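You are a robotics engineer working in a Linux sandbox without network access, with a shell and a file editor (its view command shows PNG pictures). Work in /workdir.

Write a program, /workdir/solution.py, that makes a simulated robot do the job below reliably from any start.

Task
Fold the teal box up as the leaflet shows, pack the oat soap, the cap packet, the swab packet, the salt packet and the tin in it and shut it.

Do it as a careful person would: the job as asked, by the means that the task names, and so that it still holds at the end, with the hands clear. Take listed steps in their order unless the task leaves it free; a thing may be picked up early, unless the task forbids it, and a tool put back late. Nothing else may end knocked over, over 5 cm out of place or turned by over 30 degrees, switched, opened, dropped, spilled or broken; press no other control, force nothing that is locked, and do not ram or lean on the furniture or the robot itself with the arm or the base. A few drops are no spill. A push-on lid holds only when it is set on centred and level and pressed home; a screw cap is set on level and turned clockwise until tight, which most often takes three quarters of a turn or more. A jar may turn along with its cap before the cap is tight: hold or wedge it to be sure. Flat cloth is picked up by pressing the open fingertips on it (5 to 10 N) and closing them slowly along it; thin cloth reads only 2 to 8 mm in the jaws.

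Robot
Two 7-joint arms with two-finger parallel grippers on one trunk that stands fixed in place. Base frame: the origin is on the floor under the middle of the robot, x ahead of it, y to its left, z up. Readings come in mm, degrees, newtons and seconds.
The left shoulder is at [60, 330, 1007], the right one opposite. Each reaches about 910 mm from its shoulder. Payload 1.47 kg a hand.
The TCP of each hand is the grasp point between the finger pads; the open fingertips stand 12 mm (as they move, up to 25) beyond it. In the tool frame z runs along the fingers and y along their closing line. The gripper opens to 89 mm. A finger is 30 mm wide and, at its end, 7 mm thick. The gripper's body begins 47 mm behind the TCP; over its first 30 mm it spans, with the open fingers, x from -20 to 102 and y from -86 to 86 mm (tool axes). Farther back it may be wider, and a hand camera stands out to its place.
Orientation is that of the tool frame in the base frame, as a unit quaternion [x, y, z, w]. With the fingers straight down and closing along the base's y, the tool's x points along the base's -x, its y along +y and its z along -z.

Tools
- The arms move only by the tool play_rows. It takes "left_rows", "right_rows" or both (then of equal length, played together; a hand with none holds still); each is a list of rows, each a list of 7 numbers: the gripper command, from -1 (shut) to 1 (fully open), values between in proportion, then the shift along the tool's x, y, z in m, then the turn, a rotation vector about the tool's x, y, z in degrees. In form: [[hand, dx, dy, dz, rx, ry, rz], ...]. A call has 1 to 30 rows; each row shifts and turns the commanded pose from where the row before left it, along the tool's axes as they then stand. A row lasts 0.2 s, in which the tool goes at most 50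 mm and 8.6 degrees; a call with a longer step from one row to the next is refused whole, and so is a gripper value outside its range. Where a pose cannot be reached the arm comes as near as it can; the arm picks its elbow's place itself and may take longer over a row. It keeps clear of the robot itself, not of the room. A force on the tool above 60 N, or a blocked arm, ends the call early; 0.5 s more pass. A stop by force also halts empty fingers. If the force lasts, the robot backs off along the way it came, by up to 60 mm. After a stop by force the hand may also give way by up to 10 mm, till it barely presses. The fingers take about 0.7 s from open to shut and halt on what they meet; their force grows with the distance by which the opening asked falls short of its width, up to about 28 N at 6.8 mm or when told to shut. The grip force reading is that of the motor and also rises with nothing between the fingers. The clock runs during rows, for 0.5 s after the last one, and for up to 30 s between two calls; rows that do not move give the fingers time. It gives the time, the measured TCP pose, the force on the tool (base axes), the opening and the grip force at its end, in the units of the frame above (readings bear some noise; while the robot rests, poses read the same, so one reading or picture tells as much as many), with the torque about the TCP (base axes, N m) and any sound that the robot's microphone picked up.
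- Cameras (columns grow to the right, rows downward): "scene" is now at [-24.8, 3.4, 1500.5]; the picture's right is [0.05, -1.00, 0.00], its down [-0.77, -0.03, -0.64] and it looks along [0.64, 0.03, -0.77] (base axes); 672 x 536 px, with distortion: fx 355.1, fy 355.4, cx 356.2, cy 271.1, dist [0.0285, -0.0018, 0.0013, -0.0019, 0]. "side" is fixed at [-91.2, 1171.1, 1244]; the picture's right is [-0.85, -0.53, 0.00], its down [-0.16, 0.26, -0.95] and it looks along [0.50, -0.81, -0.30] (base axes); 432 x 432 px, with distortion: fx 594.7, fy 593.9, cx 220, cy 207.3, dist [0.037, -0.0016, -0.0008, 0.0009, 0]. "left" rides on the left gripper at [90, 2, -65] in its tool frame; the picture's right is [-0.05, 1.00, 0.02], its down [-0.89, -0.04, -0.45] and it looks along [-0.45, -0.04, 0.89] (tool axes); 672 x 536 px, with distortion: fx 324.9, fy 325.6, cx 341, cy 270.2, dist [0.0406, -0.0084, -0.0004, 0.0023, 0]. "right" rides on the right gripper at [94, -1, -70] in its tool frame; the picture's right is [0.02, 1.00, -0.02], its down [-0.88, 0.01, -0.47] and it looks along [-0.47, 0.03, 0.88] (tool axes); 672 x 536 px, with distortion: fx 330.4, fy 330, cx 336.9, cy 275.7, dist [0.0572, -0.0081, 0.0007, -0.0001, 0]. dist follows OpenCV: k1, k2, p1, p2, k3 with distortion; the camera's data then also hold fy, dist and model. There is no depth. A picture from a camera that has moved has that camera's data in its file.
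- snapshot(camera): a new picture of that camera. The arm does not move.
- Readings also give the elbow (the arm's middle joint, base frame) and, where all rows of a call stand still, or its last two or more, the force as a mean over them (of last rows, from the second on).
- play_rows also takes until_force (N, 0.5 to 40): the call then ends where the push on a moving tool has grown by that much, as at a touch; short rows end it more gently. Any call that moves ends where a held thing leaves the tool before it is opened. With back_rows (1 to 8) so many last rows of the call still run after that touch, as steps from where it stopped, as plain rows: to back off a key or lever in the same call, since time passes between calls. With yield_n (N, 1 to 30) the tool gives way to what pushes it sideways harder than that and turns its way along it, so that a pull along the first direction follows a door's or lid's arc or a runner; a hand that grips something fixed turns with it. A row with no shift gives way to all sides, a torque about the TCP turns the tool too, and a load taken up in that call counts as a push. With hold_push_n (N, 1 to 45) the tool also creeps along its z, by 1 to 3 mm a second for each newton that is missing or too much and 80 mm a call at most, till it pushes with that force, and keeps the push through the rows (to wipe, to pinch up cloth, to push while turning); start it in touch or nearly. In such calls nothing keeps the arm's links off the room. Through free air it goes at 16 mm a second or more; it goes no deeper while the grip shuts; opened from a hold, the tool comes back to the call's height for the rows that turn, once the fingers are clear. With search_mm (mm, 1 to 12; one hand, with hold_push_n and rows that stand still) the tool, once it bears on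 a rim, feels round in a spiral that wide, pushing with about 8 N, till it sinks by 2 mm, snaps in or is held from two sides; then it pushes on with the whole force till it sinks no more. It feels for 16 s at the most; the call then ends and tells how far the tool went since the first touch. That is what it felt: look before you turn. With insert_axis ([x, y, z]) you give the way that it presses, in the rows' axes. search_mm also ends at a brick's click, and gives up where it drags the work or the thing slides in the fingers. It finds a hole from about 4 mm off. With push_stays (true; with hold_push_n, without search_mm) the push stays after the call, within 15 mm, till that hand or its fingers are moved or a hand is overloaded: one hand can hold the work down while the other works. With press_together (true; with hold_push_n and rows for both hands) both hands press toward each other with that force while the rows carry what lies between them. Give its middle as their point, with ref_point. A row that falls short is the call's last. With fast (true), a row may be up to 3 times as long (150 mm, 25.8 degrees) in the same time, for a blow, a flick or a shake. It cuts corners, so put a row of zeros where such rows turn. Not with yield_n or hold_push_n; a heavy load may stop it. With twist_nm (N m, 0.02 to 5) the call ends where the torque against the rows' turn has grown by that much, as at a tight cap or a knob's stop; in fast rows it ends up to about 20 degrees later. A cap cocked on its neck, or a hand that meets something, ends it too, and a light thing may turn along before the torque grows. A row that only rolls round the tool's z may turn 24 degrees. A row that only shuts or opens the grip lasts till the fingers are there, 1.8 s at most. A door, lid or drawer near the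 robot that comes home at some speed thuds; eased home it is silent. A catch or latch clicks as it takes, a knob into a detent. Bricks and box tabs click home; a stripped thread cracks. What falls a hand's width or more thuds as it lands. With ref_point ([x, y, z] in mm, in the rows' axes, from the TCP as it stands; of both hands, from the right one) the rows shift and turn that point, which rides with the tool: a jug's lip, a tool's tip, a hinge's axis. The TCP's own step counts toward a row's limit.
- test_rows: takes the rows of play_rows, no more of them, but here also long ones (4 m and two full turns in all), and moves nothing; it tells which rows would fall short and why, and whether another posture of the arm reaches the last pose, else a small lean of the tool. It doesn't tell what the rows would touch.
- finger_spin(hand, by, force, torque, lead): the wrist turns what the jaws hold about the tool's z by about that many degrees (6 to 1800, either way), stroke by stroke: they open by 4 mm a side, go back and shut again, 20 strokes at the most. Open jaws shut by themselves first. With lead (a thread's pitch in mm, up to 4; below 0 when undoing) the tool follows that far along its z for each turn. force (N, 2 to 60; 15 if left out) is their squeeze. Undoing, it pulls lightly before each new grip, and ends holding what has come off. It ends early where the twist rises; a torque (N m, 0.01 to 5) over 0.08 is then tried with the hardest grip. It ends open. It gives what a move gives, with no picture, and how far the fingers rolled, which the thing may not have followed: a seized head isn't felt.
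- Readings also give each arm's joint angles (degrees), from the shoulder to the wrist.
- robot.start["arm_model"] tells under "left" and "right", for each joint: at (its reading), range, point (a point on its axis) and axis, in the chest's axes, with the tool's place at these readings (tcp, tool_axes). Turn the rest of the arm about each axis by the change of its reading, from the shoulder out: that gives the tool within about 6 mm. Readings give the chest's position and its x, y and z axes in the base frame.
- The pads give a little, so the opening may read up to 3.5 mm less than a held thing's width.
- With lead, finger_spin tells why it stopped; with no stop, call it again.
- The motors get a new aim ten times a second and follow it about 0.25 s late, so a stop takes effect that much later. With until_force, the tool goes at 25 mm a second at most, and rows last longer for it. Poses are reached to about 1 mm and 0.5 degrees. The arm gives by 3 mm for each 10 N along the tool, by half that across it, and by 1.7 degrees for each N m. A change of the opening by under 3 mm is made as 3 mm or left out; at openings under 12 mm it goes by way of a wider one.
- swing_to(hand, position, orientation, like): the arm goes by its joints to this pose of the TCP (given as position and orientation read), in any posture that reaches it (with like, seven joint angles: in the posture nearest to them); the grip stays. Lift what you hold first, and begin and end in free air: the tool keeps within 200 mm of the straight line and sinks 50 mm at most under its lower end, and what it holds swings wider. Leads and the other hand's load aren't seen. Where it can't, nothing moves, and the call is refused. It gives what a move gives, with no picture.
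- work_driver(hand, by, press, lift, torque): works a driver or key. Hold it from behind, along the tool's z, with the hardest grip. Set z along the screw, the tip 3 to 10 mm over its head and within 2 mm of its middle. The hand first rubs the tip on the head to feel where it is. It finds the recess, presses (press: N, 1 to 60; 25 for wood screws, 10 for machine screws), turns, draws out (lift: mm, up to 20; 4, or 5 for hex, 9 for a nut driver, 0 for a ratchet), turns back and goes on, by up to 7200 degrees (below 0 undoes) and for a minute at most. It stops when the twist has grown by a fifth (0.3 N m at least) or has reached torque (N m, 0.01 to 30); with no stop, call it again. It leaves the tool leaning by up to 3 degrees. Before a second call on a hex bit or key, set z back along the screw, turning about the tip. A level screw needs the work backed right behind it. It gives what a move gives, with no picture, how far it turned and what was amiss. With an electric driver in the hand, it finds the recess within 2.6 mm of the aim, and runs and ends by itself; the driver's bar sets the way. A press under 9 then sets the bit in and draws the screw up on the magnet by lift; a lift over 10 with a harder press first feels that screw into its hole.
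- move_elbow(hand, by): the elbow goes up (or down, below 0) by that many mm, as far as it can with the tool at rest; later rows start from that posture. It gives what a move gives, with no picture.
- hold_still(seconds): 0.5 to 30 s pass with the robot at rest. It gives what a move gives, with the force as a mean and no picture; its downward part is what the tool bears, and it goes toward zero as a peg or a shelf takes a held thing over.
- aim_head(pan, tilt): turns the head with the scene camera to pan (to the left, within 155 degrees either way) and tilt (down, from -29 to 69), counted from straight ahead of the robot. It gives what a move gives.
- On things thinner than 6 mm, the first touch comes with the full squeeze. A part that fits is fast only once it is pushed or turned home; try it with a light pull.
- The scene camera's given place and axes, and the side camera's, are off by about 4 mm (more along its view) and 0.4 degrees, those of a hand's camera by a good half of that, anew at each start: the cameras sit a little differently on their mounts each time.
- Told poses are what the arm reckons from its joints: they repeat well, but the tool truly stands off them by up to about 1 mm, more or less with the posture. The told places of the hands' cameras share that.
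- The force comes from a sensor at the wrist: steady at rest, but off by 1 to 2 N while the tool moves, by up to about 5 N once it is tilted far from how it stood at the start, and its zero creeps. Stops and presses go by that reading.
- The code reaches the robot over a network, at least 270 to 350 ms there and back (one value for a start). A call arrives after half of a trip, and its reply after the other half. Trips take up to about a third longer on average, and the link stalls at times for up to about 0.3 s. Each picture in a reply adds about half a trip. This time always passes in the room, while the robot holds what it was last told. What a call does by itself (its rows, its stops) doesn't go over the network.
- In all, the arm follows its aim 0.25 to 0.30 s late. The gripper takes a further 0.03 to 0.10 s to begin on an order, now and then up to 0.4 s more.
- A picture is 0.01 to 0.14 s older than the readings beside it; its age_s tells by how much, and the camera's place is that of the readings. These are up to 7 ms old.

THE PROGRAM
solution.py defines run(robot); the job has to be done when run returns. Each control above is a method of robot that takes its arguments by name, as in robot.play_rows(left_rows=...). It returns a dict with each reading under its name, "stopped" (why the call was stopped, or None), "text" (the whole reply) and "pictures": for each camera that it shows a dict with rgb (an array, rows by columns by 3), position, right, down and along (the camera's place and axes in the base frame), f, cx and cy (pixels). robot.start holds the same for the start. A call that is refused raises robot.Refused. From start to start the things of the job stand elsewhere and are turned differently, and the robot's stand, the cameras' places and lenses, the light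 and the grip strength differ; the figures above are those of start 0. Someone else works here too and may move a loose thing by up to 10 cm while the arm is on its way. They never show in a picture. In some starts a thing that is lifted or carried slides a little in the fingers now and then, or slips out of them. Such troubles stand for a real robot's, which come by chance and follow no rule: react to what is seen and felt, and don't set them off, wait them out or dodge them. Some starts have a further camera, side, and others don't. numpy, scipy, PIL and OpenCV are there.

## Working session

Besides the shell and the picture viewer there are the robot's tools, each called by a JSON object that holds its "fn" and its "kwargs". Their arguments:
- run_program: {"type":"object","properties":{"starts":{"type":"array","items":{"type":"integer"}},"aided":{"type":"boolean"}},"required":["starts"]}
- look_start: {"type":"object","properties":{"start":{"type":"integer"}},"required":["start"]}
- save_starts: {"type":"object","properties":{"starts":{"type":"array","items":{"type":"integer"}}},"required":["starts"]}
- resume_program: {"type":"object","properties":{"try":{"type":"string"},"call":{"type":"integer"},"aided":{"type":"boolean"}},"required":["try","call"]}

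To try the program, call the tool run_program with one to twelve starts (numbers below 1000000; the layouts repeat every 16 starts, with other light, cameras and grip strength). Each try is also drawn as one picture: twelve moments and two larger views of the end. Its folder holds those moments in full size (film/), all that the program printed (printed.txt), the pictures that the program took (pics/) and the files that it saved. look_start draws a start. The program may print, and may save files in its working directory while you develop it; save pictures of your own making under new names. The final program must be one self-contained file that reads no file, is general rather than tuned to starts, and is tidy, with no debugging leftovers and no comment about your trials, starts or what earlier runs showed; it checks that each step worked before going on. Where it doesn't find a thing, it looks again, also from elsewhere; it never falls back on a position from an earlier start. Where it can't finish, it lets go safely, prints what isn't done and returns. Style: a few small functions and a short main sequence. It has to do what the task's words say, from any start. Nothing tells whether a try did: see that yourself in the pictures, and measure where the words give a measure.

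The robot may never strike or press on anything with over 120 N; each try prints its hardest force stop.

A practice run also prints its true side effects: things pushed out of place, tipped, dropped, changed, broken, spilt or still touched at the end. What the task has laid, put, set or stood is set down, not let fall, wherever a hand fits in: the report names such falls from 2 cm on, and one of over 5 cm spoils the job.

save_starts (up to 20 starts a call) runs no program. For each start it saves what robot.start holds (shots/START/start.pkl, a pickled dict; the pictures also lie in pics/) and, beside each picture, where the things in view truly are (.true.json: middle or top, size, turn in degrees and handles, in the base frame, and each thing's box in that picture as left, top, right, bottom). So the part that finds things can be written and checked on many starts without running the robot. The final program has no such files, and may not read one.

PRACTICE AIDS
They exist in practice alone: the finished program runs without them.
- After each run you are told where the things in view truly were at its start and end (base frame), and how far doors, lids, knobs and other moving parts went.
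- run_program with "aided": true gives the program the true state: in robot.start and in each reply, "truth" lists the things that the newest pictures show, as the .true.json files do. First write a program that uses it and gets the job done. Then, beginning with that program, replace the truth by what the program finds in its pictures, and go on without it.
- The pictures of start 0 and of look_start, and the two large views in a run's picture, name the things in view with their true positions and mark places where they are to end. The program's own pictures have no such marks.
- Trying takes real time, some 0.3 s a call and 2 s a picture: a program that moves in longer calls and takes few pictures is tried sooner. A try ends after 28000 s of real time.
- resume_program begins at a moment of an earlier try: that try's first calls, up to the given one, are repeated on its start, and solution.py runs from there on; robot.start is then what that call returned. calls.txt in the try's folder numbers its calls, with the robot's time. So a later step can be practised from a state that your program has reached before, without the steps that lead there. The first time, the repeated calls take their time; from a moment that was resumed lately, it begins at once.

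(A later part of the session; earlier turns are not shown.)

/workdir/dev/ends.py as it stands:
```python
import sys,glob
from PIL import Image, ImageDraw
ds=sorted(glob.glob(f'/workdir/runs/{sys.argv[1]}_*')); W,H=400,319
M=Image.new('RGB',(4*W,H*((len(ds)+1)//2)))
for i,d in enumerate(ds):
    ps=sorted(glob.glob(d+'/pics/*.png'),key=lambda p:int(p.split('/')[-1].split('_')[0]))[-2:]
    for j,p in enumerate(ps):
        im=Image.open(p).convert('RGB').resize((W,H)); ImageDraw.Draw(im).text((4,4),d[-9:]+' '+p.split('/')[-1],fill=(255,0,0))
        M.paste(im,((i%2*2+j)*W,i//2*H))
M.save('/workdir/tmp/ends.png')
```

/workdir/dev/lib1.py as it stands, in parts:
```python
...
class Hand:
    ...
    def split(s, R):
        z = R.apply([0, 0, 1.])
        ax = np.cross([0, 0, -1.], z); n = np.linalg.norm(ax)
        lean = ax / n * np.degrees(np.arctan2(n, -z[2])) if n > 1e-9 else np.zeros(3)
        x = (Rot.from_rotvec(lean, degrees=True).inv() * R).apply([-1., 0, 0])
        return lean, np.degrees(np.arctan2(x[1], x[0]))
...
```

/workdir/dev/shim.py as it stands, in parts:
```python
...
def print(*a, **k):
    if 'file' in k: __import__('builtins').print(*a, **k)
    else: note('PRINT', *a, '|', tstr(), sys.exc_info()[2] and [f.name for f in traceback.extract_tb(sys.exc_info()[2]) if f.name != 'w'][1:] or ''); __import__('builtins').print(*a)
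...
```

View /workdir/tmp/ends.png

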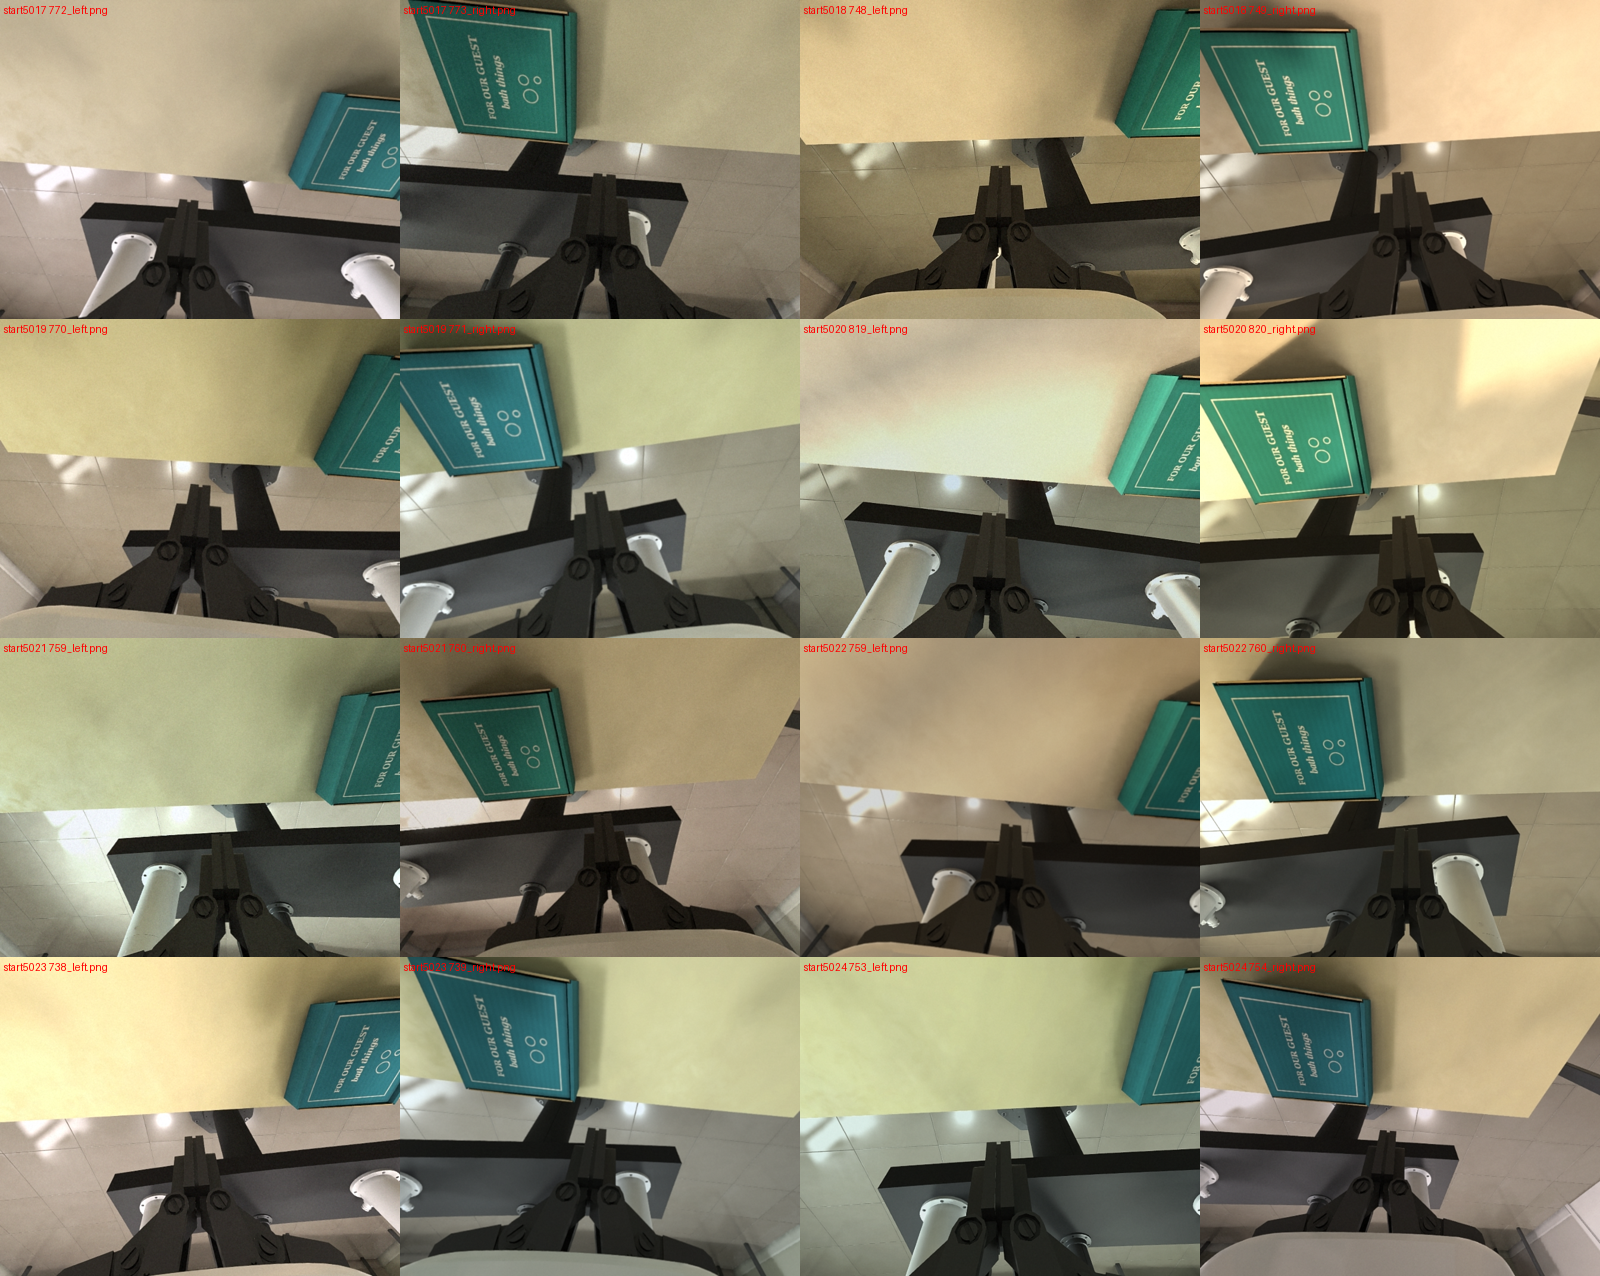

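{"fn": "run_program", "kwargs": {"starts": [5025,5026,5027,5028,5029,5030,5031,5032]}}

```text
start 5025: the program ran to its end; ended at 1417 s after 670 calls; force stops 0; side effects: guest salt broken; picture: runs/122_start5025/film.png
truly, at the start (base frame, mm): teal box middle [609.0, -215.0, 746.0], turned -15.0 degrees; oat soap middle [825.0, 206.0, 755.0], turned 73.0 degrees; teal box inside top [609.0, -214.0, 747.0], turned -15.0 degrees; cap packet middle [539.0, -588.0, 754.0], turned -31.0 degrees; swab packet middle [454.0, -450.0, 754.0], turned 98.0 degrees; salt packet middle [597.0, 237.0, 755.0], turned -133.0 degrees; tin middle [754.0, -457.0, 755.0], turned -32.0 degrees; teal box left lid wing middle [569.0, 32.0, 746.0], turned to 0.0 degrees (shut 90.0, open 0.0); teal box left back ear middle [531.0, -77.0, 746.0], turned to 0.0 degrees (shut 90.0, open 0.0); teal box lid middle [666.0, 2.0, 746.0], turned to 0.0 degrees (shut 90.0, open 0.0); teal box lid flap middle [694.0, 105.0, 746.0], turned to 0.0 degrees (shut 90.0, open 0.0); teal box back wall middle [638.0, -104.0, 746.0], turned to -0.0 degrees (shut 90.0, open 0.0); teal box left side middle [502.0, -187.0, 746.0], turned to -0.0 degrees (shut 90.0, open 0.0); teal box right lid wing middle [766.0, -20.0, 746.0], turned to 0.0 degrees (shut 90.0, open 0.0); teal box right back ear middle [745.0, -133.0, 746.0], turned to 0.0 degrees (shut 90.0, open 0.0)
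truly, at the end (base frame, mm): teal box middle [522.0, -124.0, 746.0], turned -7.0 degrees; oat soap middle [471.0, -142.0, 757.0], turned 84.0 degrees; teal box inside top [522.0, -122.0, 747.0], turned -7.0 degrees; cap packet middle [493.0, -74.0, 756.0], turned -97.0 degrees; swab packet middle [559.0, -155.0, 756.0], turned 83.0 degrees; salt packet middle [518.0, -150.0, 757.0], turned -96.0 degrees; tin middle [562.0, -80.0, 757.0], turned -119.0 degrees
truly, parts that move: teal box left lid wing turns from 90 (shut) to 0 (open) degrees: 0 at the start, 0 to 161.1 on the way, 94.4 at the end; teal box left back ear turns from 90 (shut) to 0 (open) degrees: 0 at the start, -39.5 to 153.9 on the way, 89.6 at the end; teal box lid turns from 90 (shut) to 0 (open) degrees: 0 at the start, -1.4 to 91.4 on the way, 91.4 at the end; teal box lid flap turns from 90 (shut) to 0 (open) degrees: 0 at the start, 0 to 104 on the way, 88.8 at the end; teal box back wall turns from 90 (shut) to 0 (open) degrees: -0 at the start, -0 to 90.5 on the way, 89.7 at the end; teal box left side turns from 90 (shut) to 0 (open) degrees: -0 at the start, -0 to 152.7 on the way, 89.3 at the end; teal box right lid wing turns from 90 (shut) to 0 (open) degrees: 0 at the start, 0 to 162.3 on the way, 95 at the end; teal box right back ear turns from 90 (shut) to 0 (open) degrees: 0 at the start, -27.7 to 158.6 on the way, 89.6 at the end
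The box is folded, packed and shut.

start 5026: the program ran to its end; ended at 1513 s after 718 calls; force stops 0; side effects: none; picture: runs/122_start5026/film.png
truly, at the start (base frame, mm): teal box middle [537.0, -25.0, 740.0], turned 31.0 degrees; oat soap middle [438.0, 391.0, 748.0], turned 14.0 degrees; teal box inside top [536.0, -24.0, 741.0], turned 31.0 degrees; cap packet middle [702.0, -275.0, 748.0], turned 3.0 degrees; swab packet middle [844.0, -213.0, 748.0], turned 38.0 degrees; salt packet middle [504.0, -289.0, 748.0], turned 47.0 degrees; tin middle [569.0, 358.0, 748.0], turned -33.0 degrees; teal box right lid wing middle [508.0, 223.0, 740.0], turned to 0.0 degrees (shut 90.0, open 0.0); teal box lid middle [422.0, 169.0, 740.0], turned to -0.0 degrees (shut 90.0, open 0.0); teal box right back ear middle [574.0, 129.0, 740.0], turned to 0.0 degrees (shut 90.0, open 0.0); teal box back wall middle [479.0, 73.0, 740.0], turned to -0.0 degrees (shut 90.0, open 0.0); teal box lid flap middle [368.0, 260.0, 740.0], turned to 0.0 degrees (shut 90.0, open 0.0); teal box left lid wing middle [333.0, 120.0, 740.0], turned to 0.0 degrees (shut 90.0, open 0.0); teal box left back ear middle [384.0, 17.0, 740.0], turned to 0.0 degrees (shut 90.0, open 0.0); teal box right side middle [632.0, 31.0, 740.0], turned to -0.0 degrees (shut 90.0, open 0.0); teal box left side middle [441.0, -81.0, 740.0], turned to 0.0 degrees (shut 90.0, open 0.0)
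truly, at the end (base frame, mm): teal box middle [501.0, -121.0, 740.0], turned 3.0 degrees; oat soap middle [456.0, -148.0, 750.0], turned -87.0 degrees; teal box inside top [501.0, -120.0, 741.0], turned 3.0 degrees; cap packet middle [466.0, -76.0, 750.0], turned -87.0 degrees; salt packet middle [503.0, -148.0, 750.0], turned 93.0 degrees; tin middle [535.0, -71.0, 750.0], turned -132.0 degrees
truly, parts that move: teal box right lid wing turns from 90 (shut) to 0 (open) degrees: 0 at the start, 0 to 161.2 on the way, 94.4 at the end; teal box lid turns from 90 (shut) to 0 (open) degrees: -0 at the start, -1.7 to 91.3 on the way, 91.3 at the end; teal box right back ear turns from 90 (shut) to 0 (open) degrees: 0 at the start, -34.6 to 154.7 on the way, 89.6 at the end; teal box back wall turns from 90 (shut) to 0 (open) degrees: -0 at the start, -0.1 to 90.5 on the way, 89 at the end; teal box lid flap turns from 90 (shut) to 0 (open) degrees: 0 at the start, 0 to 105.5 on the way, 88.8 at the end; teal box left lid wing turns from 90 (shut) to 0 (open) degrees: 0 at the start, 0 to 162 on the way, 95 at the end; teal box left back ear turns from 90 (shut) to 0 (open) degrees: 0 at the start, -33.3 to 159.8 on the way, 89.5 at the end; teal box right side turns from 90 (shut) to 0 (open) degrees: -0 at the start, -0 to 151.8 on the way, 89.2 at the end
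The box is folded, packed and shut.

start 5027: the program ran to its end; ended at 1525 s after 722 calls; force stops 0; side effects: none; picture: runs/122_start5027/film.png
truly, at the start (base frame, mm): teal box middle [446.0, -73.0, 750.0], turned -21.0 degrees; oat soap middle [381.0, -348.0, 759.0], turned 174.0 degrees; teal box inside top [447.0, -72.0, 751.0], turned -21.0 degrees; cap packet middle [494.0, 341.0, 758.0], turned -98.0 degrees; swab packet middle [567.0, -319.0, 759.0], turned 68.0 degrees; salt packet middle [652.0, 328.0, 759.0], turned -27.0 degrees; tin middle [627.0, -388.0, 758.0], turned -40.0 degrees; teal box wall top middle [395.0, -207.0, 750.0], turned to -0.0 degrees (shut 90.0, open 0.0); teal box front wall middle [406.0, -180.0, 750.0], turned to -0.0 degrees (shut 90.0, open 0.0); teal box inner wall middle [385.0, -234.0, 750.0], turned to -0.0 degrees (shut 90.0, open 0.0); teal box right front ear middle [509.0, -219.0, 750.0], turned to -0.0 degrees (shut 90.0, open 0.0); teal box left front ear middle [303.0, -140.0, 750.0], turned to -0.0 degrees (shut 90.0, open 0.0); teal box left back ear middle [384.0, 72.0, 750.0], turned to 0.0 degrees (shut 90.0, open 0.0); teal box right side middle [550.0, -113.0, 750.0], turned to -0.0 degrees (shut 90.0, open 0.0); teal box left side middle [343.0, -34.0, 750.0], turned to -0.0 degrees (shut 90.0, open 0.0); teal box back wall middle [487.0, 33.0, 750.0], turned to -0.0 degrees (shut 90.0, open 0.0)
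truly, at the end (base frame, mm): teal box middle [390.0, -122.0, 750.0], turned 1.0 degrees; oat soap middle [342.0, -147.0, 761.0], turned -90.0 degrees; teal box inside top [390.0, -121.0, 751.0], turned 1.0 degrees; cap packet middle [354.0, -76.0, 760.0], turned 91.0 degrees; swab packet middle [430.0, -150.0, 761.0], turned 91.0 degrees; salt packet middle [390.0, -148.0, 761.0], turned -89.0 degrees; tin middle [425.0, -74.0, 760.0], turned -62.0 degrees; teal box wall top middle [392.0, -207.0, 804.0], turned to 88.6 degrees (shut 90.0, open 0.0)
truly, parts that move: teal box wall top turns from 90 (shut) to 0 (open) degrees: -0 at the start, -0.3 to 101.5 on the way, 88.6 at the end; teal box front wall turns from 90 (shut) to 0 (open) degrees: -0 at the start, -0 to 90.8 on the way, 89.5 at the end; teal box inner wall turns from 90 (shut) to 0 (open) degrees: -0 at the start, -0 to 106.1 on the way, 90.7 at the end; teal box right front ear turns from 90 (shut) to 0 (open) degrees: -0 at the start, -34.2 to 162.3 on the way, 89.6 at the end; teal box left front ear turns from 90 (shut) to 0 (open) degrees: -0 at the start, -33.4 to 159.2 on the way, 89.6 at the end; teal box left back ear turns from 90 (shut) to 0 (open) degrees: 0 at the start, -33.3 to 157 on the way, 89.5 at the end; teal box right side turns from 90 (shut) to 0 (open) degrees: -0 at the start, -0 to 151.7 on the way, 89.5 at the end; teal box left side turns from 90 (shut) to 0 (open) degrees: -0 at the start, -0 to 151.4 on the way, 89.5 at the end
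The box is folded, packed and shut.

start 5028: the program ran to its end; ended at 1564 s after 753 calls; force stops 0; side effects: none; picture: runs/122_start5028/film.png
truly, at the start (base frame, mm): teal box middle [592.0, -180.0, 738.0], turned 9.0 degrees; oat soap middle [724.0, 234.0, 747.0], turned -143.0 degrees; teal box inside top [591.0, -179.0, 739.0], turned 9.0 degrees; cap packet middle [424.0, -362.0, 746.0], turned 85.0 degrees; swab packet middle [567.0, 217.0, 746.0], turned 88.0 degrees; salt packet middle [560.0, -439.0, 747.0], turned 28.0 degrees; tin middle [611.0, -552.0, 747.0], turned -173.0 degrees; teal box left lid wing middle [456.0, 30.0, 738.0], turned to 0.0 degrees (shut 90.0, open 0.0); teal box lid middle [557.0, 42.0, 738.0], turned to 0.0 degrees (shut 90.0, open 0.0); teal box left back ear middle [465.0, -85.0, 738.0], turned to 0.0 degrees (shut 90.0, open 0.0); teal box lid flap middle [541.0, 147.0, 738.0], turned to 0.0 degrees (shut 90.0, open 0.0); teal box back wall middle [574.0, -67.0, 738.0], turned to -0.0 degrees (shut 90.0, open 0.0); teal box right lid wing middle [657.0, 61.0, 738.0], turned to 0.0 degrees (shut 90.0, open 0.0); teal box left side middle [482.0, -197.0, 738.0], turned to -0.0 degrees (shut 90.0, open 0.0); teal box left front ear middle [500.0, -310.0, 738.0], turned to -0.0 degrees (shut 90.0, open 0.0); teal box right back ear middle [683.0, -51.0, 738.0], turned to 0.0 degrees (shut 90.0, open 0.0)
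truly, at the end (base frame, mm): teal box middle [506.0, -117.0, 738.0], turned -6.0 degrees; oat soap middle [457.0, -136.0, 749.0], turned -97.0 degrees; teal box inside top [506.0, -116.0, 739.0], turned -6.0 degrees; cap packet middle [476.0, -67.0, 748.0], turned 84.0 degrees; swab packet middle [545.0, -147.0, 748.0], turned -96.0 degrees; salt packet middle [496.0, -142.0, 749.0], turned 83.0 degrees; tin middle [543.0, -74.0, 749.0], turned 108.0 degrees
truly, parts that move: teal box left lid wing turns from 90 (shut) to 0 (open) degrees: 0 at the start, 0 to 160.1 on the way, 93.8 at the end; teal box lid turns from 90 (shut) to 0 (open) degrees: 0 at the start, -1.6 to 91.9 on the way, 91.9 at the end; teal box left back ear turns from 90 (shut) to 0 (open) degrees: 0 at the start, -44.7 to 165.4 on the way, 94.4 at the end; teal box lid flap turns from 90 (shut) to 0 (open) degrees: 0 at the start, 0 to 103.1 on the way, 88.1 at the end; teal box back wall turns from 90 (shut) to 0 (open) degrees: -0 at the start, -0.1 to 90.6 on the way, 88.9 at the end; teal box right lid wing turns from 90 (shut) to 0 (open) degrees: 0 at the start, 0 to 164.1 on the way, 96.2 at the end; teal box left side turns from 90 (shut) to 0 (open) degrees: -0 at the start, -0 to 153.9 on the way, 90.3 at the end; teal box left front ear turns from 90 (shut) to 0 (open) degrees: -0 at the start, -44.8 to 157.2 on the way, 89.6 at the end
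A step went wrong: the jaws missed the salt packet.
The box is folded, packed and shut.

start 5029: the program ran to its end; ended at 1620 s after 792 calls; force stops 0; side effects: none; picture: runs/122_start5029/film.png
truly, at the start (base frame, mm): teal box middle [491.0, 7.0, 750.0], turned -21.0 degrees; oat soap middle [637.0, -168.0, 759.0], turned 4.0 degrees; teal box inside top [491.0, 8.0, 751.0], turned -21.0 degrees; cap packet middle [588.0, -345.0, 758.0], turned 9.0 degrees; swab packet middle [476.0, -343.0, 759.0], turned 18.0 degrees; salt packet middle [478.0, 422.0, 759.0], turned 35.0 degrees; tin middle [700.0, 376.0, 758.0], turned 157.0 degrees; teal box left back ear middle [429.0, 153.0, 750.0], turned to 0.0 degrees (shut 90.0, open 0.0); teal box left lid wing middle [479.0, 257.0, 750.0], turned to 0.0 degrees (shut 90.0, open 0.0); teal box back wall middle [532.0, 113.0, 750.0], turned to -0.0 degrees (shut 90.0, open 0.0); teal box left side middle [388.0, 47.0, 750.0], turned to -0.0 degrees (shut 90.0, open 0.0); teal box lid middle [572.0, 216.0, 750.0], turned to 0.0 degrees (shut 90.0, open 0.0); teal box inner wall middle [428.0, -154.0, 750.0], turned to -0.0 degrees (shut 90.0, open 0.0); teal box wall top middle [439.0, -127.0, 750.0], turned to -0.0 degrees (shut 90.0, open 0.0); teal box front wall middle [449.0, -100.0, 750.0], turned to -0.0 degrees (shut 90.0, open 0.0); teal box right back ear middle [635.0, 73.0, 750.0], turned to 0.0 degrees (shut 90.0, open 0.0)
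truly, at the end (base frame, mm): teal box middle [412.0, -122.0, 750.0], turned -6.0 degrees; oat soap middle [363.0, -142.0, 761.0], turned -95.0 degrees; teal box inside top [412.0, -120.0, 751.0], turned -6.0 degrees; cap packet middle [382.0, -72.0, 760.0], turned -6.0 degrees; swab packet middle [450.0, -155.0, 761.0], turned 84.0 degrees; salt packet middle [409.0, -149.0, 761.0], turned 84.0 degrees; tin middle [452.0, -79.0, 760.0], turned 58.0 degrees
truly, parts that move: teal box left back ear turns from 90 (shut) to 0 (open) degrees: 0 at the start, -41 to 157.8 on the way, 89.5 at the end; teal box left lid wing turns from 90 (shut) to 0 (open) degrees: 0 at the start, 0 to 160.6 on the way, 94.1 at the end; teal box back wall turns from 90 (shut) to 0 (open) degrees: -0 at the start, -0.5 to 90.5 on the way, 87.8 at the end; teal box left side turns from 90 (shut) to 0 (open) degrees: -0 at the start, -0 to 153.1 on the way, 89.9 at the end; teal box lid turns from 90 (shut) to 0 (open) degrees: 0 at the start, -1.8 to 93.1 on the way, 93.1 at the end; teal box inner wall turns from 90 (shut) to 0 (open) degrees: -0 at the start, -0 to 105.1 on the way, 90.4 at the end; teal box wall top turns from 90 (shut) to 0 (open) degrees: -0 at the start, -0.2 to 99.6 on the way, 88.8 at the end; teal box front wall turns from 90 (shut) to 0 (open) degrees: -0 at the start, -0 to 91.1 on the way, 89.5 at the end
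A step went wrong: the jaws missed the salt packet.
A step went wrong: stopped in row 6 (left hand): the held thing left the tool; the commanded pose is now the measured one.
A step went wrong: stopped in row 9 (left hand): the held thing left the tool; the commanded pose is now the measured one.
The box is folded, packed and shut.

start 5030: the program ran to its end; ended at 1488 s after 701 calls; force stops 0; side effects: none; picture: runs/122_start5030/film.png
truly, at the start (base frame, mm): teal box middle [436.0, 95.0, 739.0], turned 148.0 degrees; oat soap middle [443.0, 344.0, 748.0], turned 109.0 degrees; teal box inside top [435.0, 94.0, 740.0], turned 148.0 degrees; cap packet middle [556.0, 359.0, 747.0], turned -136.0 degrees; swab packet middle [576.0, -490.0, 747.0], turned 170.0 degrees; salt packet middle [702.0, -255.0, 748.0], turned 19.0 degrees; tin middle [408.0, -312.0, 748.0], turned 176.0 degrees; teal box left lid wing middle [402.0, -153.0, 739.0], turned to 0.0 degrees (shut 90.0, open 0.0); teal box front wall middle [496.0, 192.0, 739.0], turned to -0.0 degrees (shut 90.0, open 0.0); teal box left back ear middle [470.0, -59.0, 739.0], turned to 0.0 degrees (shut 90.0, open 0.0); teal box wall top middle [511.0, 217.0, 739.0], turned to -0.0 degrees (shut 90.0, open 0.0); teal box lid middle [318.0, -96.0, 739.0], turned to -0.0 degrees (shut 90.0, open 0.0); teal box right front ear middle [402.0, 250.0, 739.0], turned to -0.0 degrees (shut 90.0, open 0.0); teal box inner wall middle [527.0, 242.0, 739.0], turned to -0.0 degrees (shut 90.0, open 0.0); teal box right side middle [342.0, 153.0, 739.0], turned to -0.0 degrees (shut 90.0, open 0.0); teal box lid flap middle [262.0, -186.0, 739.0], turned to 0.0 degrees (shut 90.0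, open 0.0)
truly, at the end (base frame, mm): teal box middle [403.0, 120.0, 739.0], turned 178.0 degrees; oat soap middle [357.0, 145.0, 750.0], turned 88.0 degrees; teal box inside top [403.0, 119.0, 740.0], turned 178.0 degrees; cap packet middle [368.0, 76.0, 749.0], turned -93.0 degrees; swab packet middle [447.0, 146.0, 749.0], turned -93.0 degrees; salt packet middle [407.0, 147.0, 750.0], turned 87.0 degrees; tin middle [438.0, 72.0, 750.0], turned -3.0 degrees
truly, parts that move: teal box left lid wing turns from 90 (shut) to 0 (open) degrees: 0 at the start, 0 to 162.2 on the way, 94.9 at the end; teal box front wall turns from 90 (shut) to 0 (open) degrees: -0 at the start, -0 to 90.8 on the way, 89.5 at the end; teal box left back ear turns from 90 (shut) to 0 (open) degrees: 0 at the start, -36.8 to 163.6 on the way, 90.5 at the end; teal box wall top turns from 90 (shut) to 0 (open) degrees: -0 at the start, -0.2 to 98.5 on the way, 89.1 at the end; teal box lid turns from 90 (shut) to 0 (open) degrees: -0 at the start, -1.4 to 93.7 on the way, 93.7 at the end; teal box right front ear turns from 90 (shut) to 0 (open) degrees: -0 at the start, -47 to 158.1 on the way, 89.6 at the end; teal box inner wall turns from 90 (shut) to 0 (open) degrees: -0 at the start, -0 to 105.9 on the way, 90.2 at the end; teal box right side turns from 90 (shut) to 0 (open) degrees: -0 at the start, -0 to 154.4 on the way, 90.6 at the end
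The box is folded, packed and shut.

start 5031: the program ran to its end; ended at 1527 s after 719 calls; force stops 0; side effects: none; picture: runs/122_start5031/film.png
truly, at the start (base frame, mm): teal box middle [589.0, 94.0, 738.0], turned -5.0 degrees; oat soap middle [426.0, 431.0, 747.0], turned 139.0 degrees; teal box inside top [589.0, 95.0, 739.0], turned -5.0 degrees; cap packet middle [753.0, 486.0, 746.0], turned 140.0 degrees; swab packet middle [857.0, -94.0, 745.0], turned 34.0 degrees; salt packet middle [691.0, -251.0, 747.0], turned -17.0 degrees; tin middle [517.0, -165.0, 747.0], turned -168.0 degrees; teal box left front ear middle [469.0, -11.0, 738.0], turned to -0.0 degrees (shut 90.0, open 0.0); teal box inner wall middle [574.0, -78.0, 738.0], turned to -0.0 degrees (shut 90.0, open 0.0); teal box wall top middle [577.0, -49.0, 738.0], turned to -0.0 degrees (shut 90.0, open 0.0); teal box left lid wing middle [506.0, 330.0, 738.0], turned to 0.0 degrees (shut 90.0, open 0.0); teal box front wall middle [579.0, -20.0, 738.0], turned to -0.0 degrees (shut 90.0, open 0.0); teal box left back ear middle [488.0, 216.0, 738.0], turned to 0.0 degrees (shut 90.0, open 0.0); teal box lid middle [607.0, 318.0, 738.0], turned to 0.0 degrees (shut 90.0, open 0.0); teal box back wall middle [598.0, 208.0, 738.0], turned to -0.0 degrees (shut 90.0, open 0.0); teal box left side middle [478.0, 103.0, 738.0], turned to -0.0 degrees (shut 90.0, open 0.0)
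truly, at the end (base frame, mm): teal box middle [499.0, -121.0, 738.0], turned 6.0 degrees; oat soap middle [453.0, -151.0, 749.0], turned 96.0 degrees; teal box inside top [499.0, -120.0, 739.0], turned 6.0 degrees; cap packet middle [460.0, -78.0, 748.0], turned 7.0 degrees; swab packet middle [544.0, -144.0, 747.0], turned -84.0 degrees; salt packet middle [502.0, -147.0, 749.0], turned -83.0 degrees; tin middle [529.0, -69.0, 749.0], turned 147.0 degrees
truly, parts that move: teal box left front ear turns from 90 (shut) to 0 (open) degrees: -0 at the start, -39.7 to 158.3 on the way, 89.6 at the end; teal box inner wall turns from 90 (shut) to 0 (open) degrees: -0 at the start, -0 to 105.2 on the way, 91.5 at the end; teal box wall top turns from 90 (shut) to 0 (open) degrees: -0 at the start, -0.3 to 99.2 on the way, 87.7 at the end; teal box left lid wing turns from 90 (shut) to 0 (open) degrees: 0 at the start, 0 to 163 on the way, 95.5 at the end; teal box front wall turns from 90 (shut) to 0 (open) degrees: -0 at the start, -0 to 90.8 on the way, 89.5 at the end; teal box left back ear turns from 90 (shut) to 0 (open) degrees: 0 at the start, -39.6 to 167.6 on the way, 92.3 at the end; teal box lid turns from 90 (shut) to 0 (open) degrees: 0 at the start, -1.5 to 93.9 on the way, 93.9 at the end; teal box back wall turns from 90 (shut) to 0 (open) degrees: -0 at the start, -0 to 90.6 on the way, 88.1 at the end
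The box is folded, packed and shut.

start 5032: the program ran to its end; ended at 1565 s after 734 calls; force stops 0; side effects: none; picture: runs/122_start5032/film.png
truly, at the start (base frame, mm): teal box middle [576.0, -74.0, 738.0], turned 16.0 degrees; oat soap middle [600.0, -467.0, 747.0], turned -50.0 degrees; teal box inside top [576.0, -73.0, 739.0], turned 16.0 degrees; cap packet middle [456.0, -390.0, 746.0], turned -156.0 degrees; swab packet middle [830.0, 393.0, 746.0], turned 108.0 degrees; salt packet middle [698.0, -293.0, 747.0], turned 106.0 degrees; tin middle [624.0, 461.0, 747.0], turned -101.0 degrees; teal box left lid wing middle [416.0, 118.0, 738.0], turned to 0.0 degrees (shut 90.0, open 0.0); teal box lid middle [514.0, 142.0, 738.0], turned to 0.0 degrees (shut 90.0, open 0.0); teal box left back ear middle [439.0, 5.0, 738.0], turned to 0.0 degrees (shut 90.0, open 0.0); teal box lid flap middle [485.0, 244.0, 738.0], turned to 0.0 degrees (shut 90.0, open 0.0); teal box back wall middle [545.0, 36.0, 738.0], turned to -0.0 degrees (shut 90.0, open 0.0); teal box left front ear middle [501.0, -214.0, 738.0], turned to -0.0 degrees (shut 90.0, open 0.0); teal box inner wall middle [623.0, -240.0, 738.0], turned to -0.0 degrees (shut 90.0, open 0.0); teal box wall top middle [615.0, -212.0, 738.0], turned to -0.0 degrees (shut 90.0, open 0.0); teal box right lid wing middle [611.0, 173.0, 738.0], turned to 0.0 degrees (shut 90.0, open 0.0)
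truly, at the end (base frame, mm): teal box middle [479.0, -121.0, 738.0], turned -1.0 degrees; oat soap middle [429.0, -144.0, 749.0], turned -90.0 degrees; teal box inside top [479.0, -120.0, 739.0], turned -1.0 degrees; cap packet middle [446.0, -73.0, 748.0], turned 178.0 degrees; swab packet middle [519.0, -152.0, 748.0], turned -91.0 degrees; salt packet middle [478.0, -146.0, 749.0], turned 89.0 degrees; tin middle [514.0, -79.0, 749.0], turned 125.0 degrees
truly, parts that move: teal box left lid wing turns from 90 (shut) to 0 (open) degrees: 0 at the start, 0 to 161.9 on the way, 94.9 at the end; teal box lid turns from 90 (shut) to 0 (open) degrees: 0 at the start, -1.4 to 93.3 on the way, 93.3 at the end; teal box left back ear turns from 90 (shut) to 0 (open) degrees: 0 at the start, -33.6 to 158.3 on the way, 91.3 at the end; teal box lid flap turns from 90 (shut) to 0 (open) degrees: 0 at the start, 0 to 103 on the way, 86.7 at the end; teal box back wall turns from 90 (shut) to 0 (open) degrees: -0 at the start, -0.1 to 90.5 on the way, 88.8 at the end; teal box left front ear turns from 90 (shut) to 0 (open) degrees: -0 at the start, -33.7 to 157.9 on the way, 89.6 at the end; teal box inner wall turns from 90 (shut) to 0 (open) degrees: -0 at the start, -0 to 98.9 on the way, 90.7 at the end; teal box wall top turns from 90 (shut) to 0 (open) degrees: -0 at the start, -0.3 to 101.6 on the way, 88.5 at the end
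A step went wrong: the jaws missed the tin.
The box is folded, packed and shut.
```

```bash
cd /workdir; cp solution.py tmp/solution_121.py; python3 dev/ends.py 122; ls runs/122_start5026/pics | grep png | tail -16 | tr '\n' ' '; python3 - <<'E'
import glob
from PIL import Image, ImageDraw
M=Image.new('RGB',(4*400,2*319))
for r,d in enumerate(['runs/122_start5026','runs/122_start5025']):
    ps=sorted(glob.glob(d+'/pics/*.png'),key=lambda p:int(p.split('/')[-1].split('_')[0]))
    for j,p in enumerate([ps[-9],ps[-7],ps[-4],ps[-3]]):
        im=Image.open(p).convert('RGB').resize((400,319)); ImageDraw.Draw(im).text((4,4),d[-9:]+' '+p.split('/')[-1],fill=(255,0,0)); M.paste(im,(j*400,r*319))
M.save('tmp/a.png')
E
```

```text
706_left.png 707_right.png 711_right.png 712_scene.png 713_left.png 714_right.png 718_right.png 719_scene.png 720_left.png 721_right.png 726_scene.png 727_left.png 728_right.png 758_scene.png 759_left.png 760_right.png 
```

View /workdir/tmp/a.png

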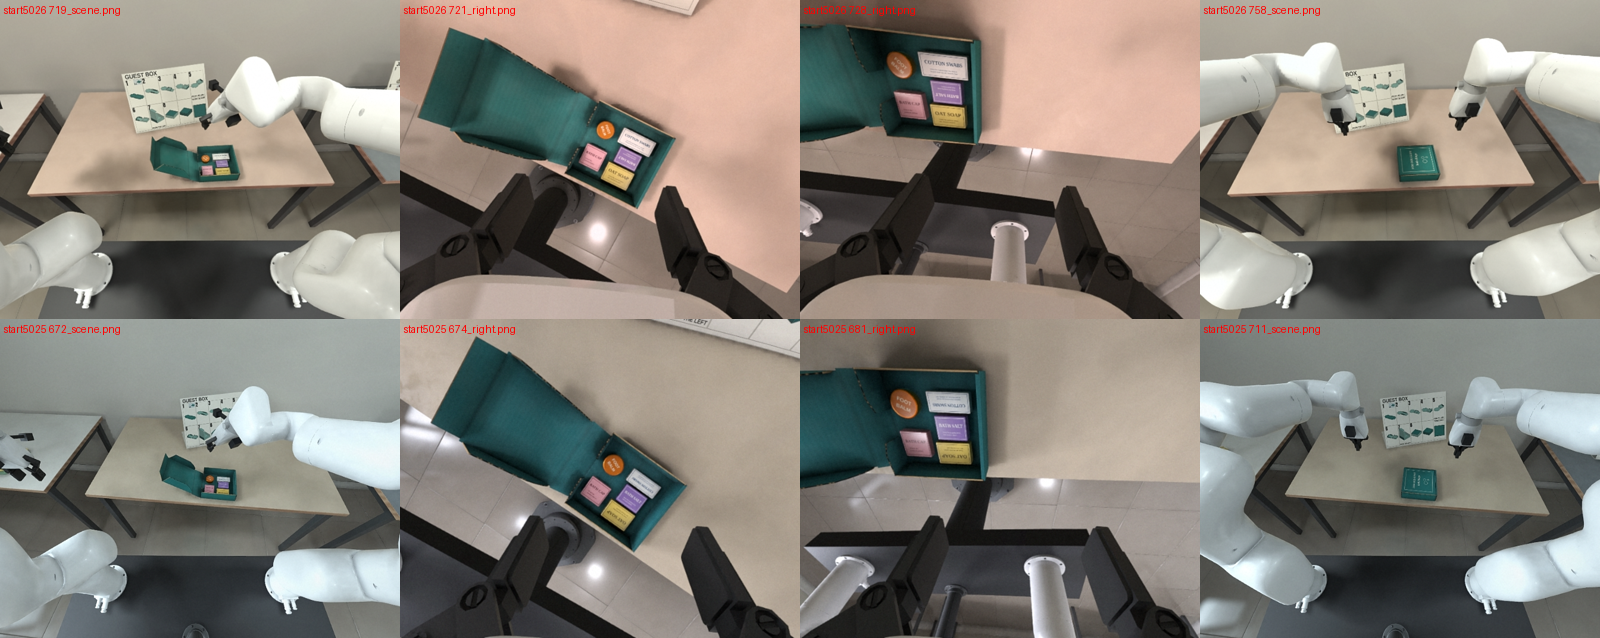

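View /workdir/tmp/ends.png

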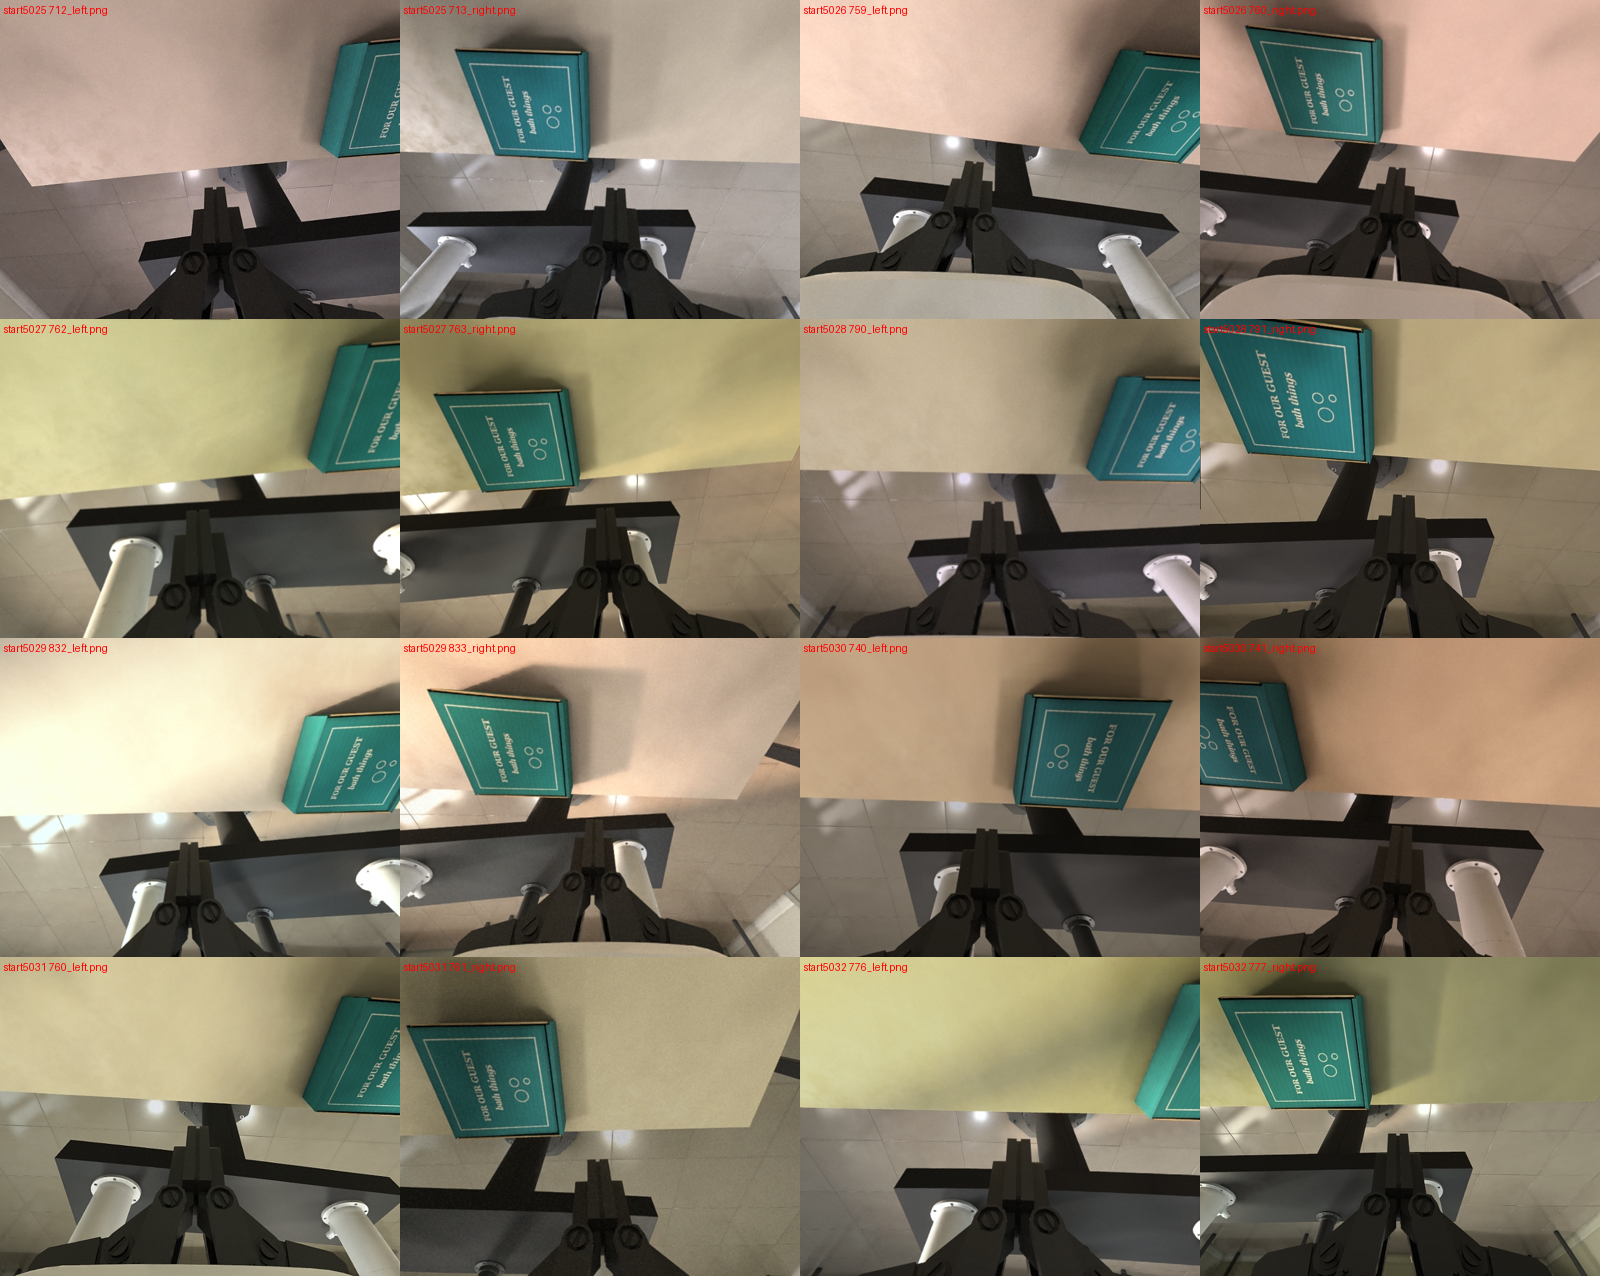

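```bash
cd /workdir; python3 - <<'E'
import glob,json,numpy as np
d='runs/122_start5025'
calls=[l.split() for l in open(d+'/calls.txt')]
snaps=[c for c in calls if c[-1]=='snapshot']
ps=sorted(glob.glob(d+'/pics/*.json'),key=lambda p:int(p.split('/')[-1].split('_')[0]))
print(len(snaps),len(ps))
for c,p in list(zip(snaps[::-1],ps[::-1]))[::-1]:
    j=json.load(open(p)); pos=np.array(j['position'])
    if 'left' in p and np.linalg.norm(pos[:2]-(597,237))<130: print(c,p[-14:],pos.round())
E
grep -h "grip salt" runs/*/log.txt | tail -60 | cut -c1-120
```

```text
147 151
['44', '99.7', 's', 'snapshot'] /058_left.json [ 585.  223. 1142.]
['46', '105.0', 's', 'snapshot'] /061_left.json [658. 175. 898.]
['59', '130.7', 's', 'snapshot'] /077_left.json [ 600.  349. 1142.]
['132', '272.2', 's', 'snapshot'] /160_left.json [ 632.  159. 1077.]
['205', '441.4', 's', 'snapshot'] /240_left.json [545. 123. 947.]
['207', '443.8', 's', 'snapshot'] /243_left.json [ 544.  123. 1006.]
['214', '465.4', 's', 'snapshot'] /251_left.json [545. 122. 948.]
['216', '467.6', 's', 'snapshot'] /253_left.json [ 545.  122. 1007.]
['308', '672.0', 's', 'snapshot'] /350_left.json [ 506.  219. 1076.]
['330', '710.5', 's', 'snapshot'] /373_left.json [602. 119. 836.]
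['335', '726.9', 's', 'snapshot'] /378_left.json [569. 159. 942.]
['337', '729.1', 's', 'snapshot'] /380_left.json [ 569.  159. 1002.]
['347', '752.4', 's', 'snapshot'] /391_left.json [ 652.  271. 1076.]
['375', '806.4', 's', 'snapshot'] /419_left.json [532. 154. 942.]
['377', '808.5', 's', 'snapshot'] /421_left.json [ 532.  155. 1002.]
['403', '859.0', 's', 'snapshot'] /447_left.json [573. 334. 845.]
['407', '868.0', 's', 'snapshot'] /451_left.json [572. 315. 951.]
['409', '870.2', 's', 'snapshot'] /453_left.json [ 573.  316. 1012.]
['418', '888.3', 's', 'snapshot'] /462_left.json [ 640.  155. 1076.]
['425', '895.5', 's', 'snapshot'] /469_left.json [ 638.  155. 1077.]
['456', '971.0', 's', 'snapshot'] /501_left.json [ 638.  154. 1077.]
['549', '1163.8', 's', 'snapshot'] /595_left.json [ 602.  349. 1142.]
['551', '1169.1', 's', 'snapshot'] /597_left.json [664. 289. 897.]
['634', '1318.4', 's', 'snapshot'] /680_left.json [ 642.  154. 1077.]
['665', '1407.0', 's', 'snapshot'] /712_left.json [ 641.  154. 1076.]
[74 t168] grip salt packet est 58.0 asked 54.0 gap 58.1 N 9.4 ('s', 4.0)
[621 t1306] grip salt packet est 56.1 asked 54.9 gap 58.1 N 7.0 ('s', 3.1)
[50 t117] grip salt packet est 58.0 asked 54.0 gap 58.4 N 11.8 ('s', 6.0)
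[556 t1185] grip salt packet est 58.0 asked 54.0 gap 58.4 N 13.9 ('s', 6.0)
[91 t198] grip salt packet est 54.2 asked 50.2 gap 54.5 N 10.3 ('s', 4.8)
[704 t1439] grip salt packet est 50.4 asked 50.2 gap 54.5 N 10.8 ('s', 4.9)
[51 t117] grip salt packet est 52.3 asked 50.3 gap 55.9 N 14.3 ('s', 6.7)
[575 t1246] grip salt packet est 54.2 asked 50.2 gap 55.9 N 14.4 ('s', 6.8)
[87 t177] grip salt packet est 56.1 asked 54.4 gap 58.0 N 7.4 ('s', 4.6)
[696 t1433] grip salt packet est 56.1 asked 54.4 gap 57.6 N 8.5 ('s', 4.6)
[76 t174] grip salt packet est 52.3 asked 50.3 gap 54.7 N 13.5 ('s', 3.7)
[672 t1440] grip salt packet est 52.3 asked 50.6 gap 54.7 N 13.5 ('s', 3.4)
[611 t1269] grip salt packet est 52.3 asked 52.6 gap 56.4 N 10.6 ('s', 4.4)
[97 t213] grip salt packet est 52.3 asked 48.3 gap 52.0 N 10.8 ('s', 4.7)
[618 t1291] grip salt packet est 52.3 asked 48.3 gap 52.0 N 10.6 ('s', 4.7)
[615 t1238] grip salt packet est 56.1 asked 54.6 gap 58.9 N 8.1 ('s', 4.4)
[50 t122] grip salt packet est 59.9 asked 55.9 gap 59.5 N 10.8 ('s', 4.1)
[547 t1172] grip salt packet est 58.0 asked 54.0 gap 58.9 N 12.7 ('s', 6.0)
[585 t1243] grip salt packet est 54.2 asked 52.2 gap 55.2 N 6.3 ('s', 3.8)
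[600 t1275] grip salt packet est 54.2 asked 50.2 gap 55.2 N 12.8 ('s', 5.8)
[639 t1340] grip salt packet est 54.2 asked 53.0 gap 55.6 N 4.8 ('s', 3.0)
[48 t111] grip salt packet est 56.1 asked 54.1 gap 58.0 N 8.5 ('s', 4.9)
[563 t1187] grip salt packet est 58.0 asked 54.0 gap 57.6 N 8.6 ('s', 5.0)
[91 t205] grip salt packet est 52.3 asked 51.3 gap 54.3 N 5.7 ('s', 2.7)
[674 t1357] grip salt packet est 52.3 asked 51.1 gap 54.0 N 4.8 ('s', 2.9)
[77 t169] grip salt packet est 54.2 asked 50.2 gap 55.6 N 16.0 ('s', 5.8)
[602 t1296] grip salt packet est 54.2 asked 50.2 gap 55.3 N 15.9 ('s', 5.8)
[64 t143] grip salt packet est 58.0 asked 54.0 gap 58.2 N 17.6 ('s', 6.0)
[581 t1252] grip salt packet est 54.2 asked 54.5 gap 58.2 N 16.8 ('s', 5.5)
[94 t212] grip salt packet est 56.1 asked 53.9 gap 57.1 N 7.5 ('s', 3.1)
[641 t1343] grip salt packet est 56.1 asked 52.1 gap 56.4 N 11.1 ('s', 4.9)
[79 t183] grip salt packet est 52.3 asked 48.3 gap 52.0 N 9.7 ('s', 3.7)
[585 t1286] grip salt packet est 50.4 asked 48.2 gap 52.0 N 9.1 ('s', 3.9)
[50 t118] grip salt packet est 58.0 asked 56.5 gap 60.1 N 8.2 ('s', 3.5)
[566 t1242] grip salt packet est 58.0 asked 56.5 gap 60.1 N 7.7 ('s', 3.5)
[584 t1231] grip salt packet est 54.2 asked 50.2 gap 56.8 N 15.0 ('s', 7.8)
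[599 t1266] grip salt packet est 54.2 asked 54.0 gap 57.8 N 6.9 ('s', 4.0)
[83 t165] grip salt packet est 58.0 asked 54.0 gap 58.4 N 9.8 ('s', 5.0)
[609 t1263] grip salt packet est 56.1 asked 54.9 gap 58.4 N 8.2 ('s', 4.1)
[77 t170] grip salt packet est 52.3 asked 48.3 gap 54.0 N 16.6 ('s', 5.7)
[595 t1254] grip salt packet est 52.3 asked 48.3 gap 54.0 N 15.7 ('s', 5.7)
[76 t180] grip salt packet est 50.4 asked 49.2 gap 53.1 N 16.0 ('s', 4.9)
[591 t1286] grip salt packet est 50.4 asked 48.9 gap 53.1 N 15.7 ('s', 5.1)
[625 t1345] grip salt packet est 50.4 asked 48.6 gap 53.1 N 18.1 ('s', 5.4)
[64 t145] grip salt packet est 58.0 asked 54.0 gap 58.4 N 10.9 ('s', 6.0)
[712 t1479] grip salt packet est 58.0 asked 54.0 gap 58.4 N 11.4 ('s', 6.0)
[128 t252] grip salt packet est 54.2 asked 50.2 gap 55.3 N 13.7 ('s', 4.8)
[644 t1299] grip salt packet est 54.2 asked 50.2 gap 54.9 N 13.5 ('s', 4.8)
[78 t172] grip salt packet est 58.0 asked 54.0 gap 57.2 N 10.3 ('s', 4.0)
[681 t1440] grip salt packet est 58.0 asked 54.0 gap 57.2 N 9.7 ('s', 4.0)
[51 t122] grip salt packet est 54.2 asked 54.5 gap 56.3 N 7.1 ('s', 2.5)
[601 t1329] grip salt packet est 54.2 asked 50.2 gap 55.7 N 21.8 ('s', 6.8)
[634 t1289] grip salt packet est 54.2 asked 52.7 gap 55.9 N 8.1 ('s', 3.3)
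[649 t1320] grip salt packet est 54.2 asked 53.2 gap 55.7 N 6.0 ('s', 2.8)
[50 t113] grip salt packet est 56.1 asked 53.9 gap 59.2 N 9.5 ('s', 5.1)
[556 t1158] grip salt packet est 56.1 asked 54.1 gap 58.5 N 8.3 ('s', 4.9)
[76 t170] grip salt packet est 52.3 asked 48.3 gap 54.4 N 14.7 ('s', 5.7)
[650 t1418] grip salt packet est 52.3 asked 48.3 gap 54.0 N 14.6 ('s', 5.7)
[666 t1334] grip salt packet est 54.2 asked 52.7 gap 56.6 N 8.2 ('s', 4.3)
[584 t1265] grip salt packet est 58.0 asked 54.0 gap 58.8 N 12.8 ('s', 5.0)
```

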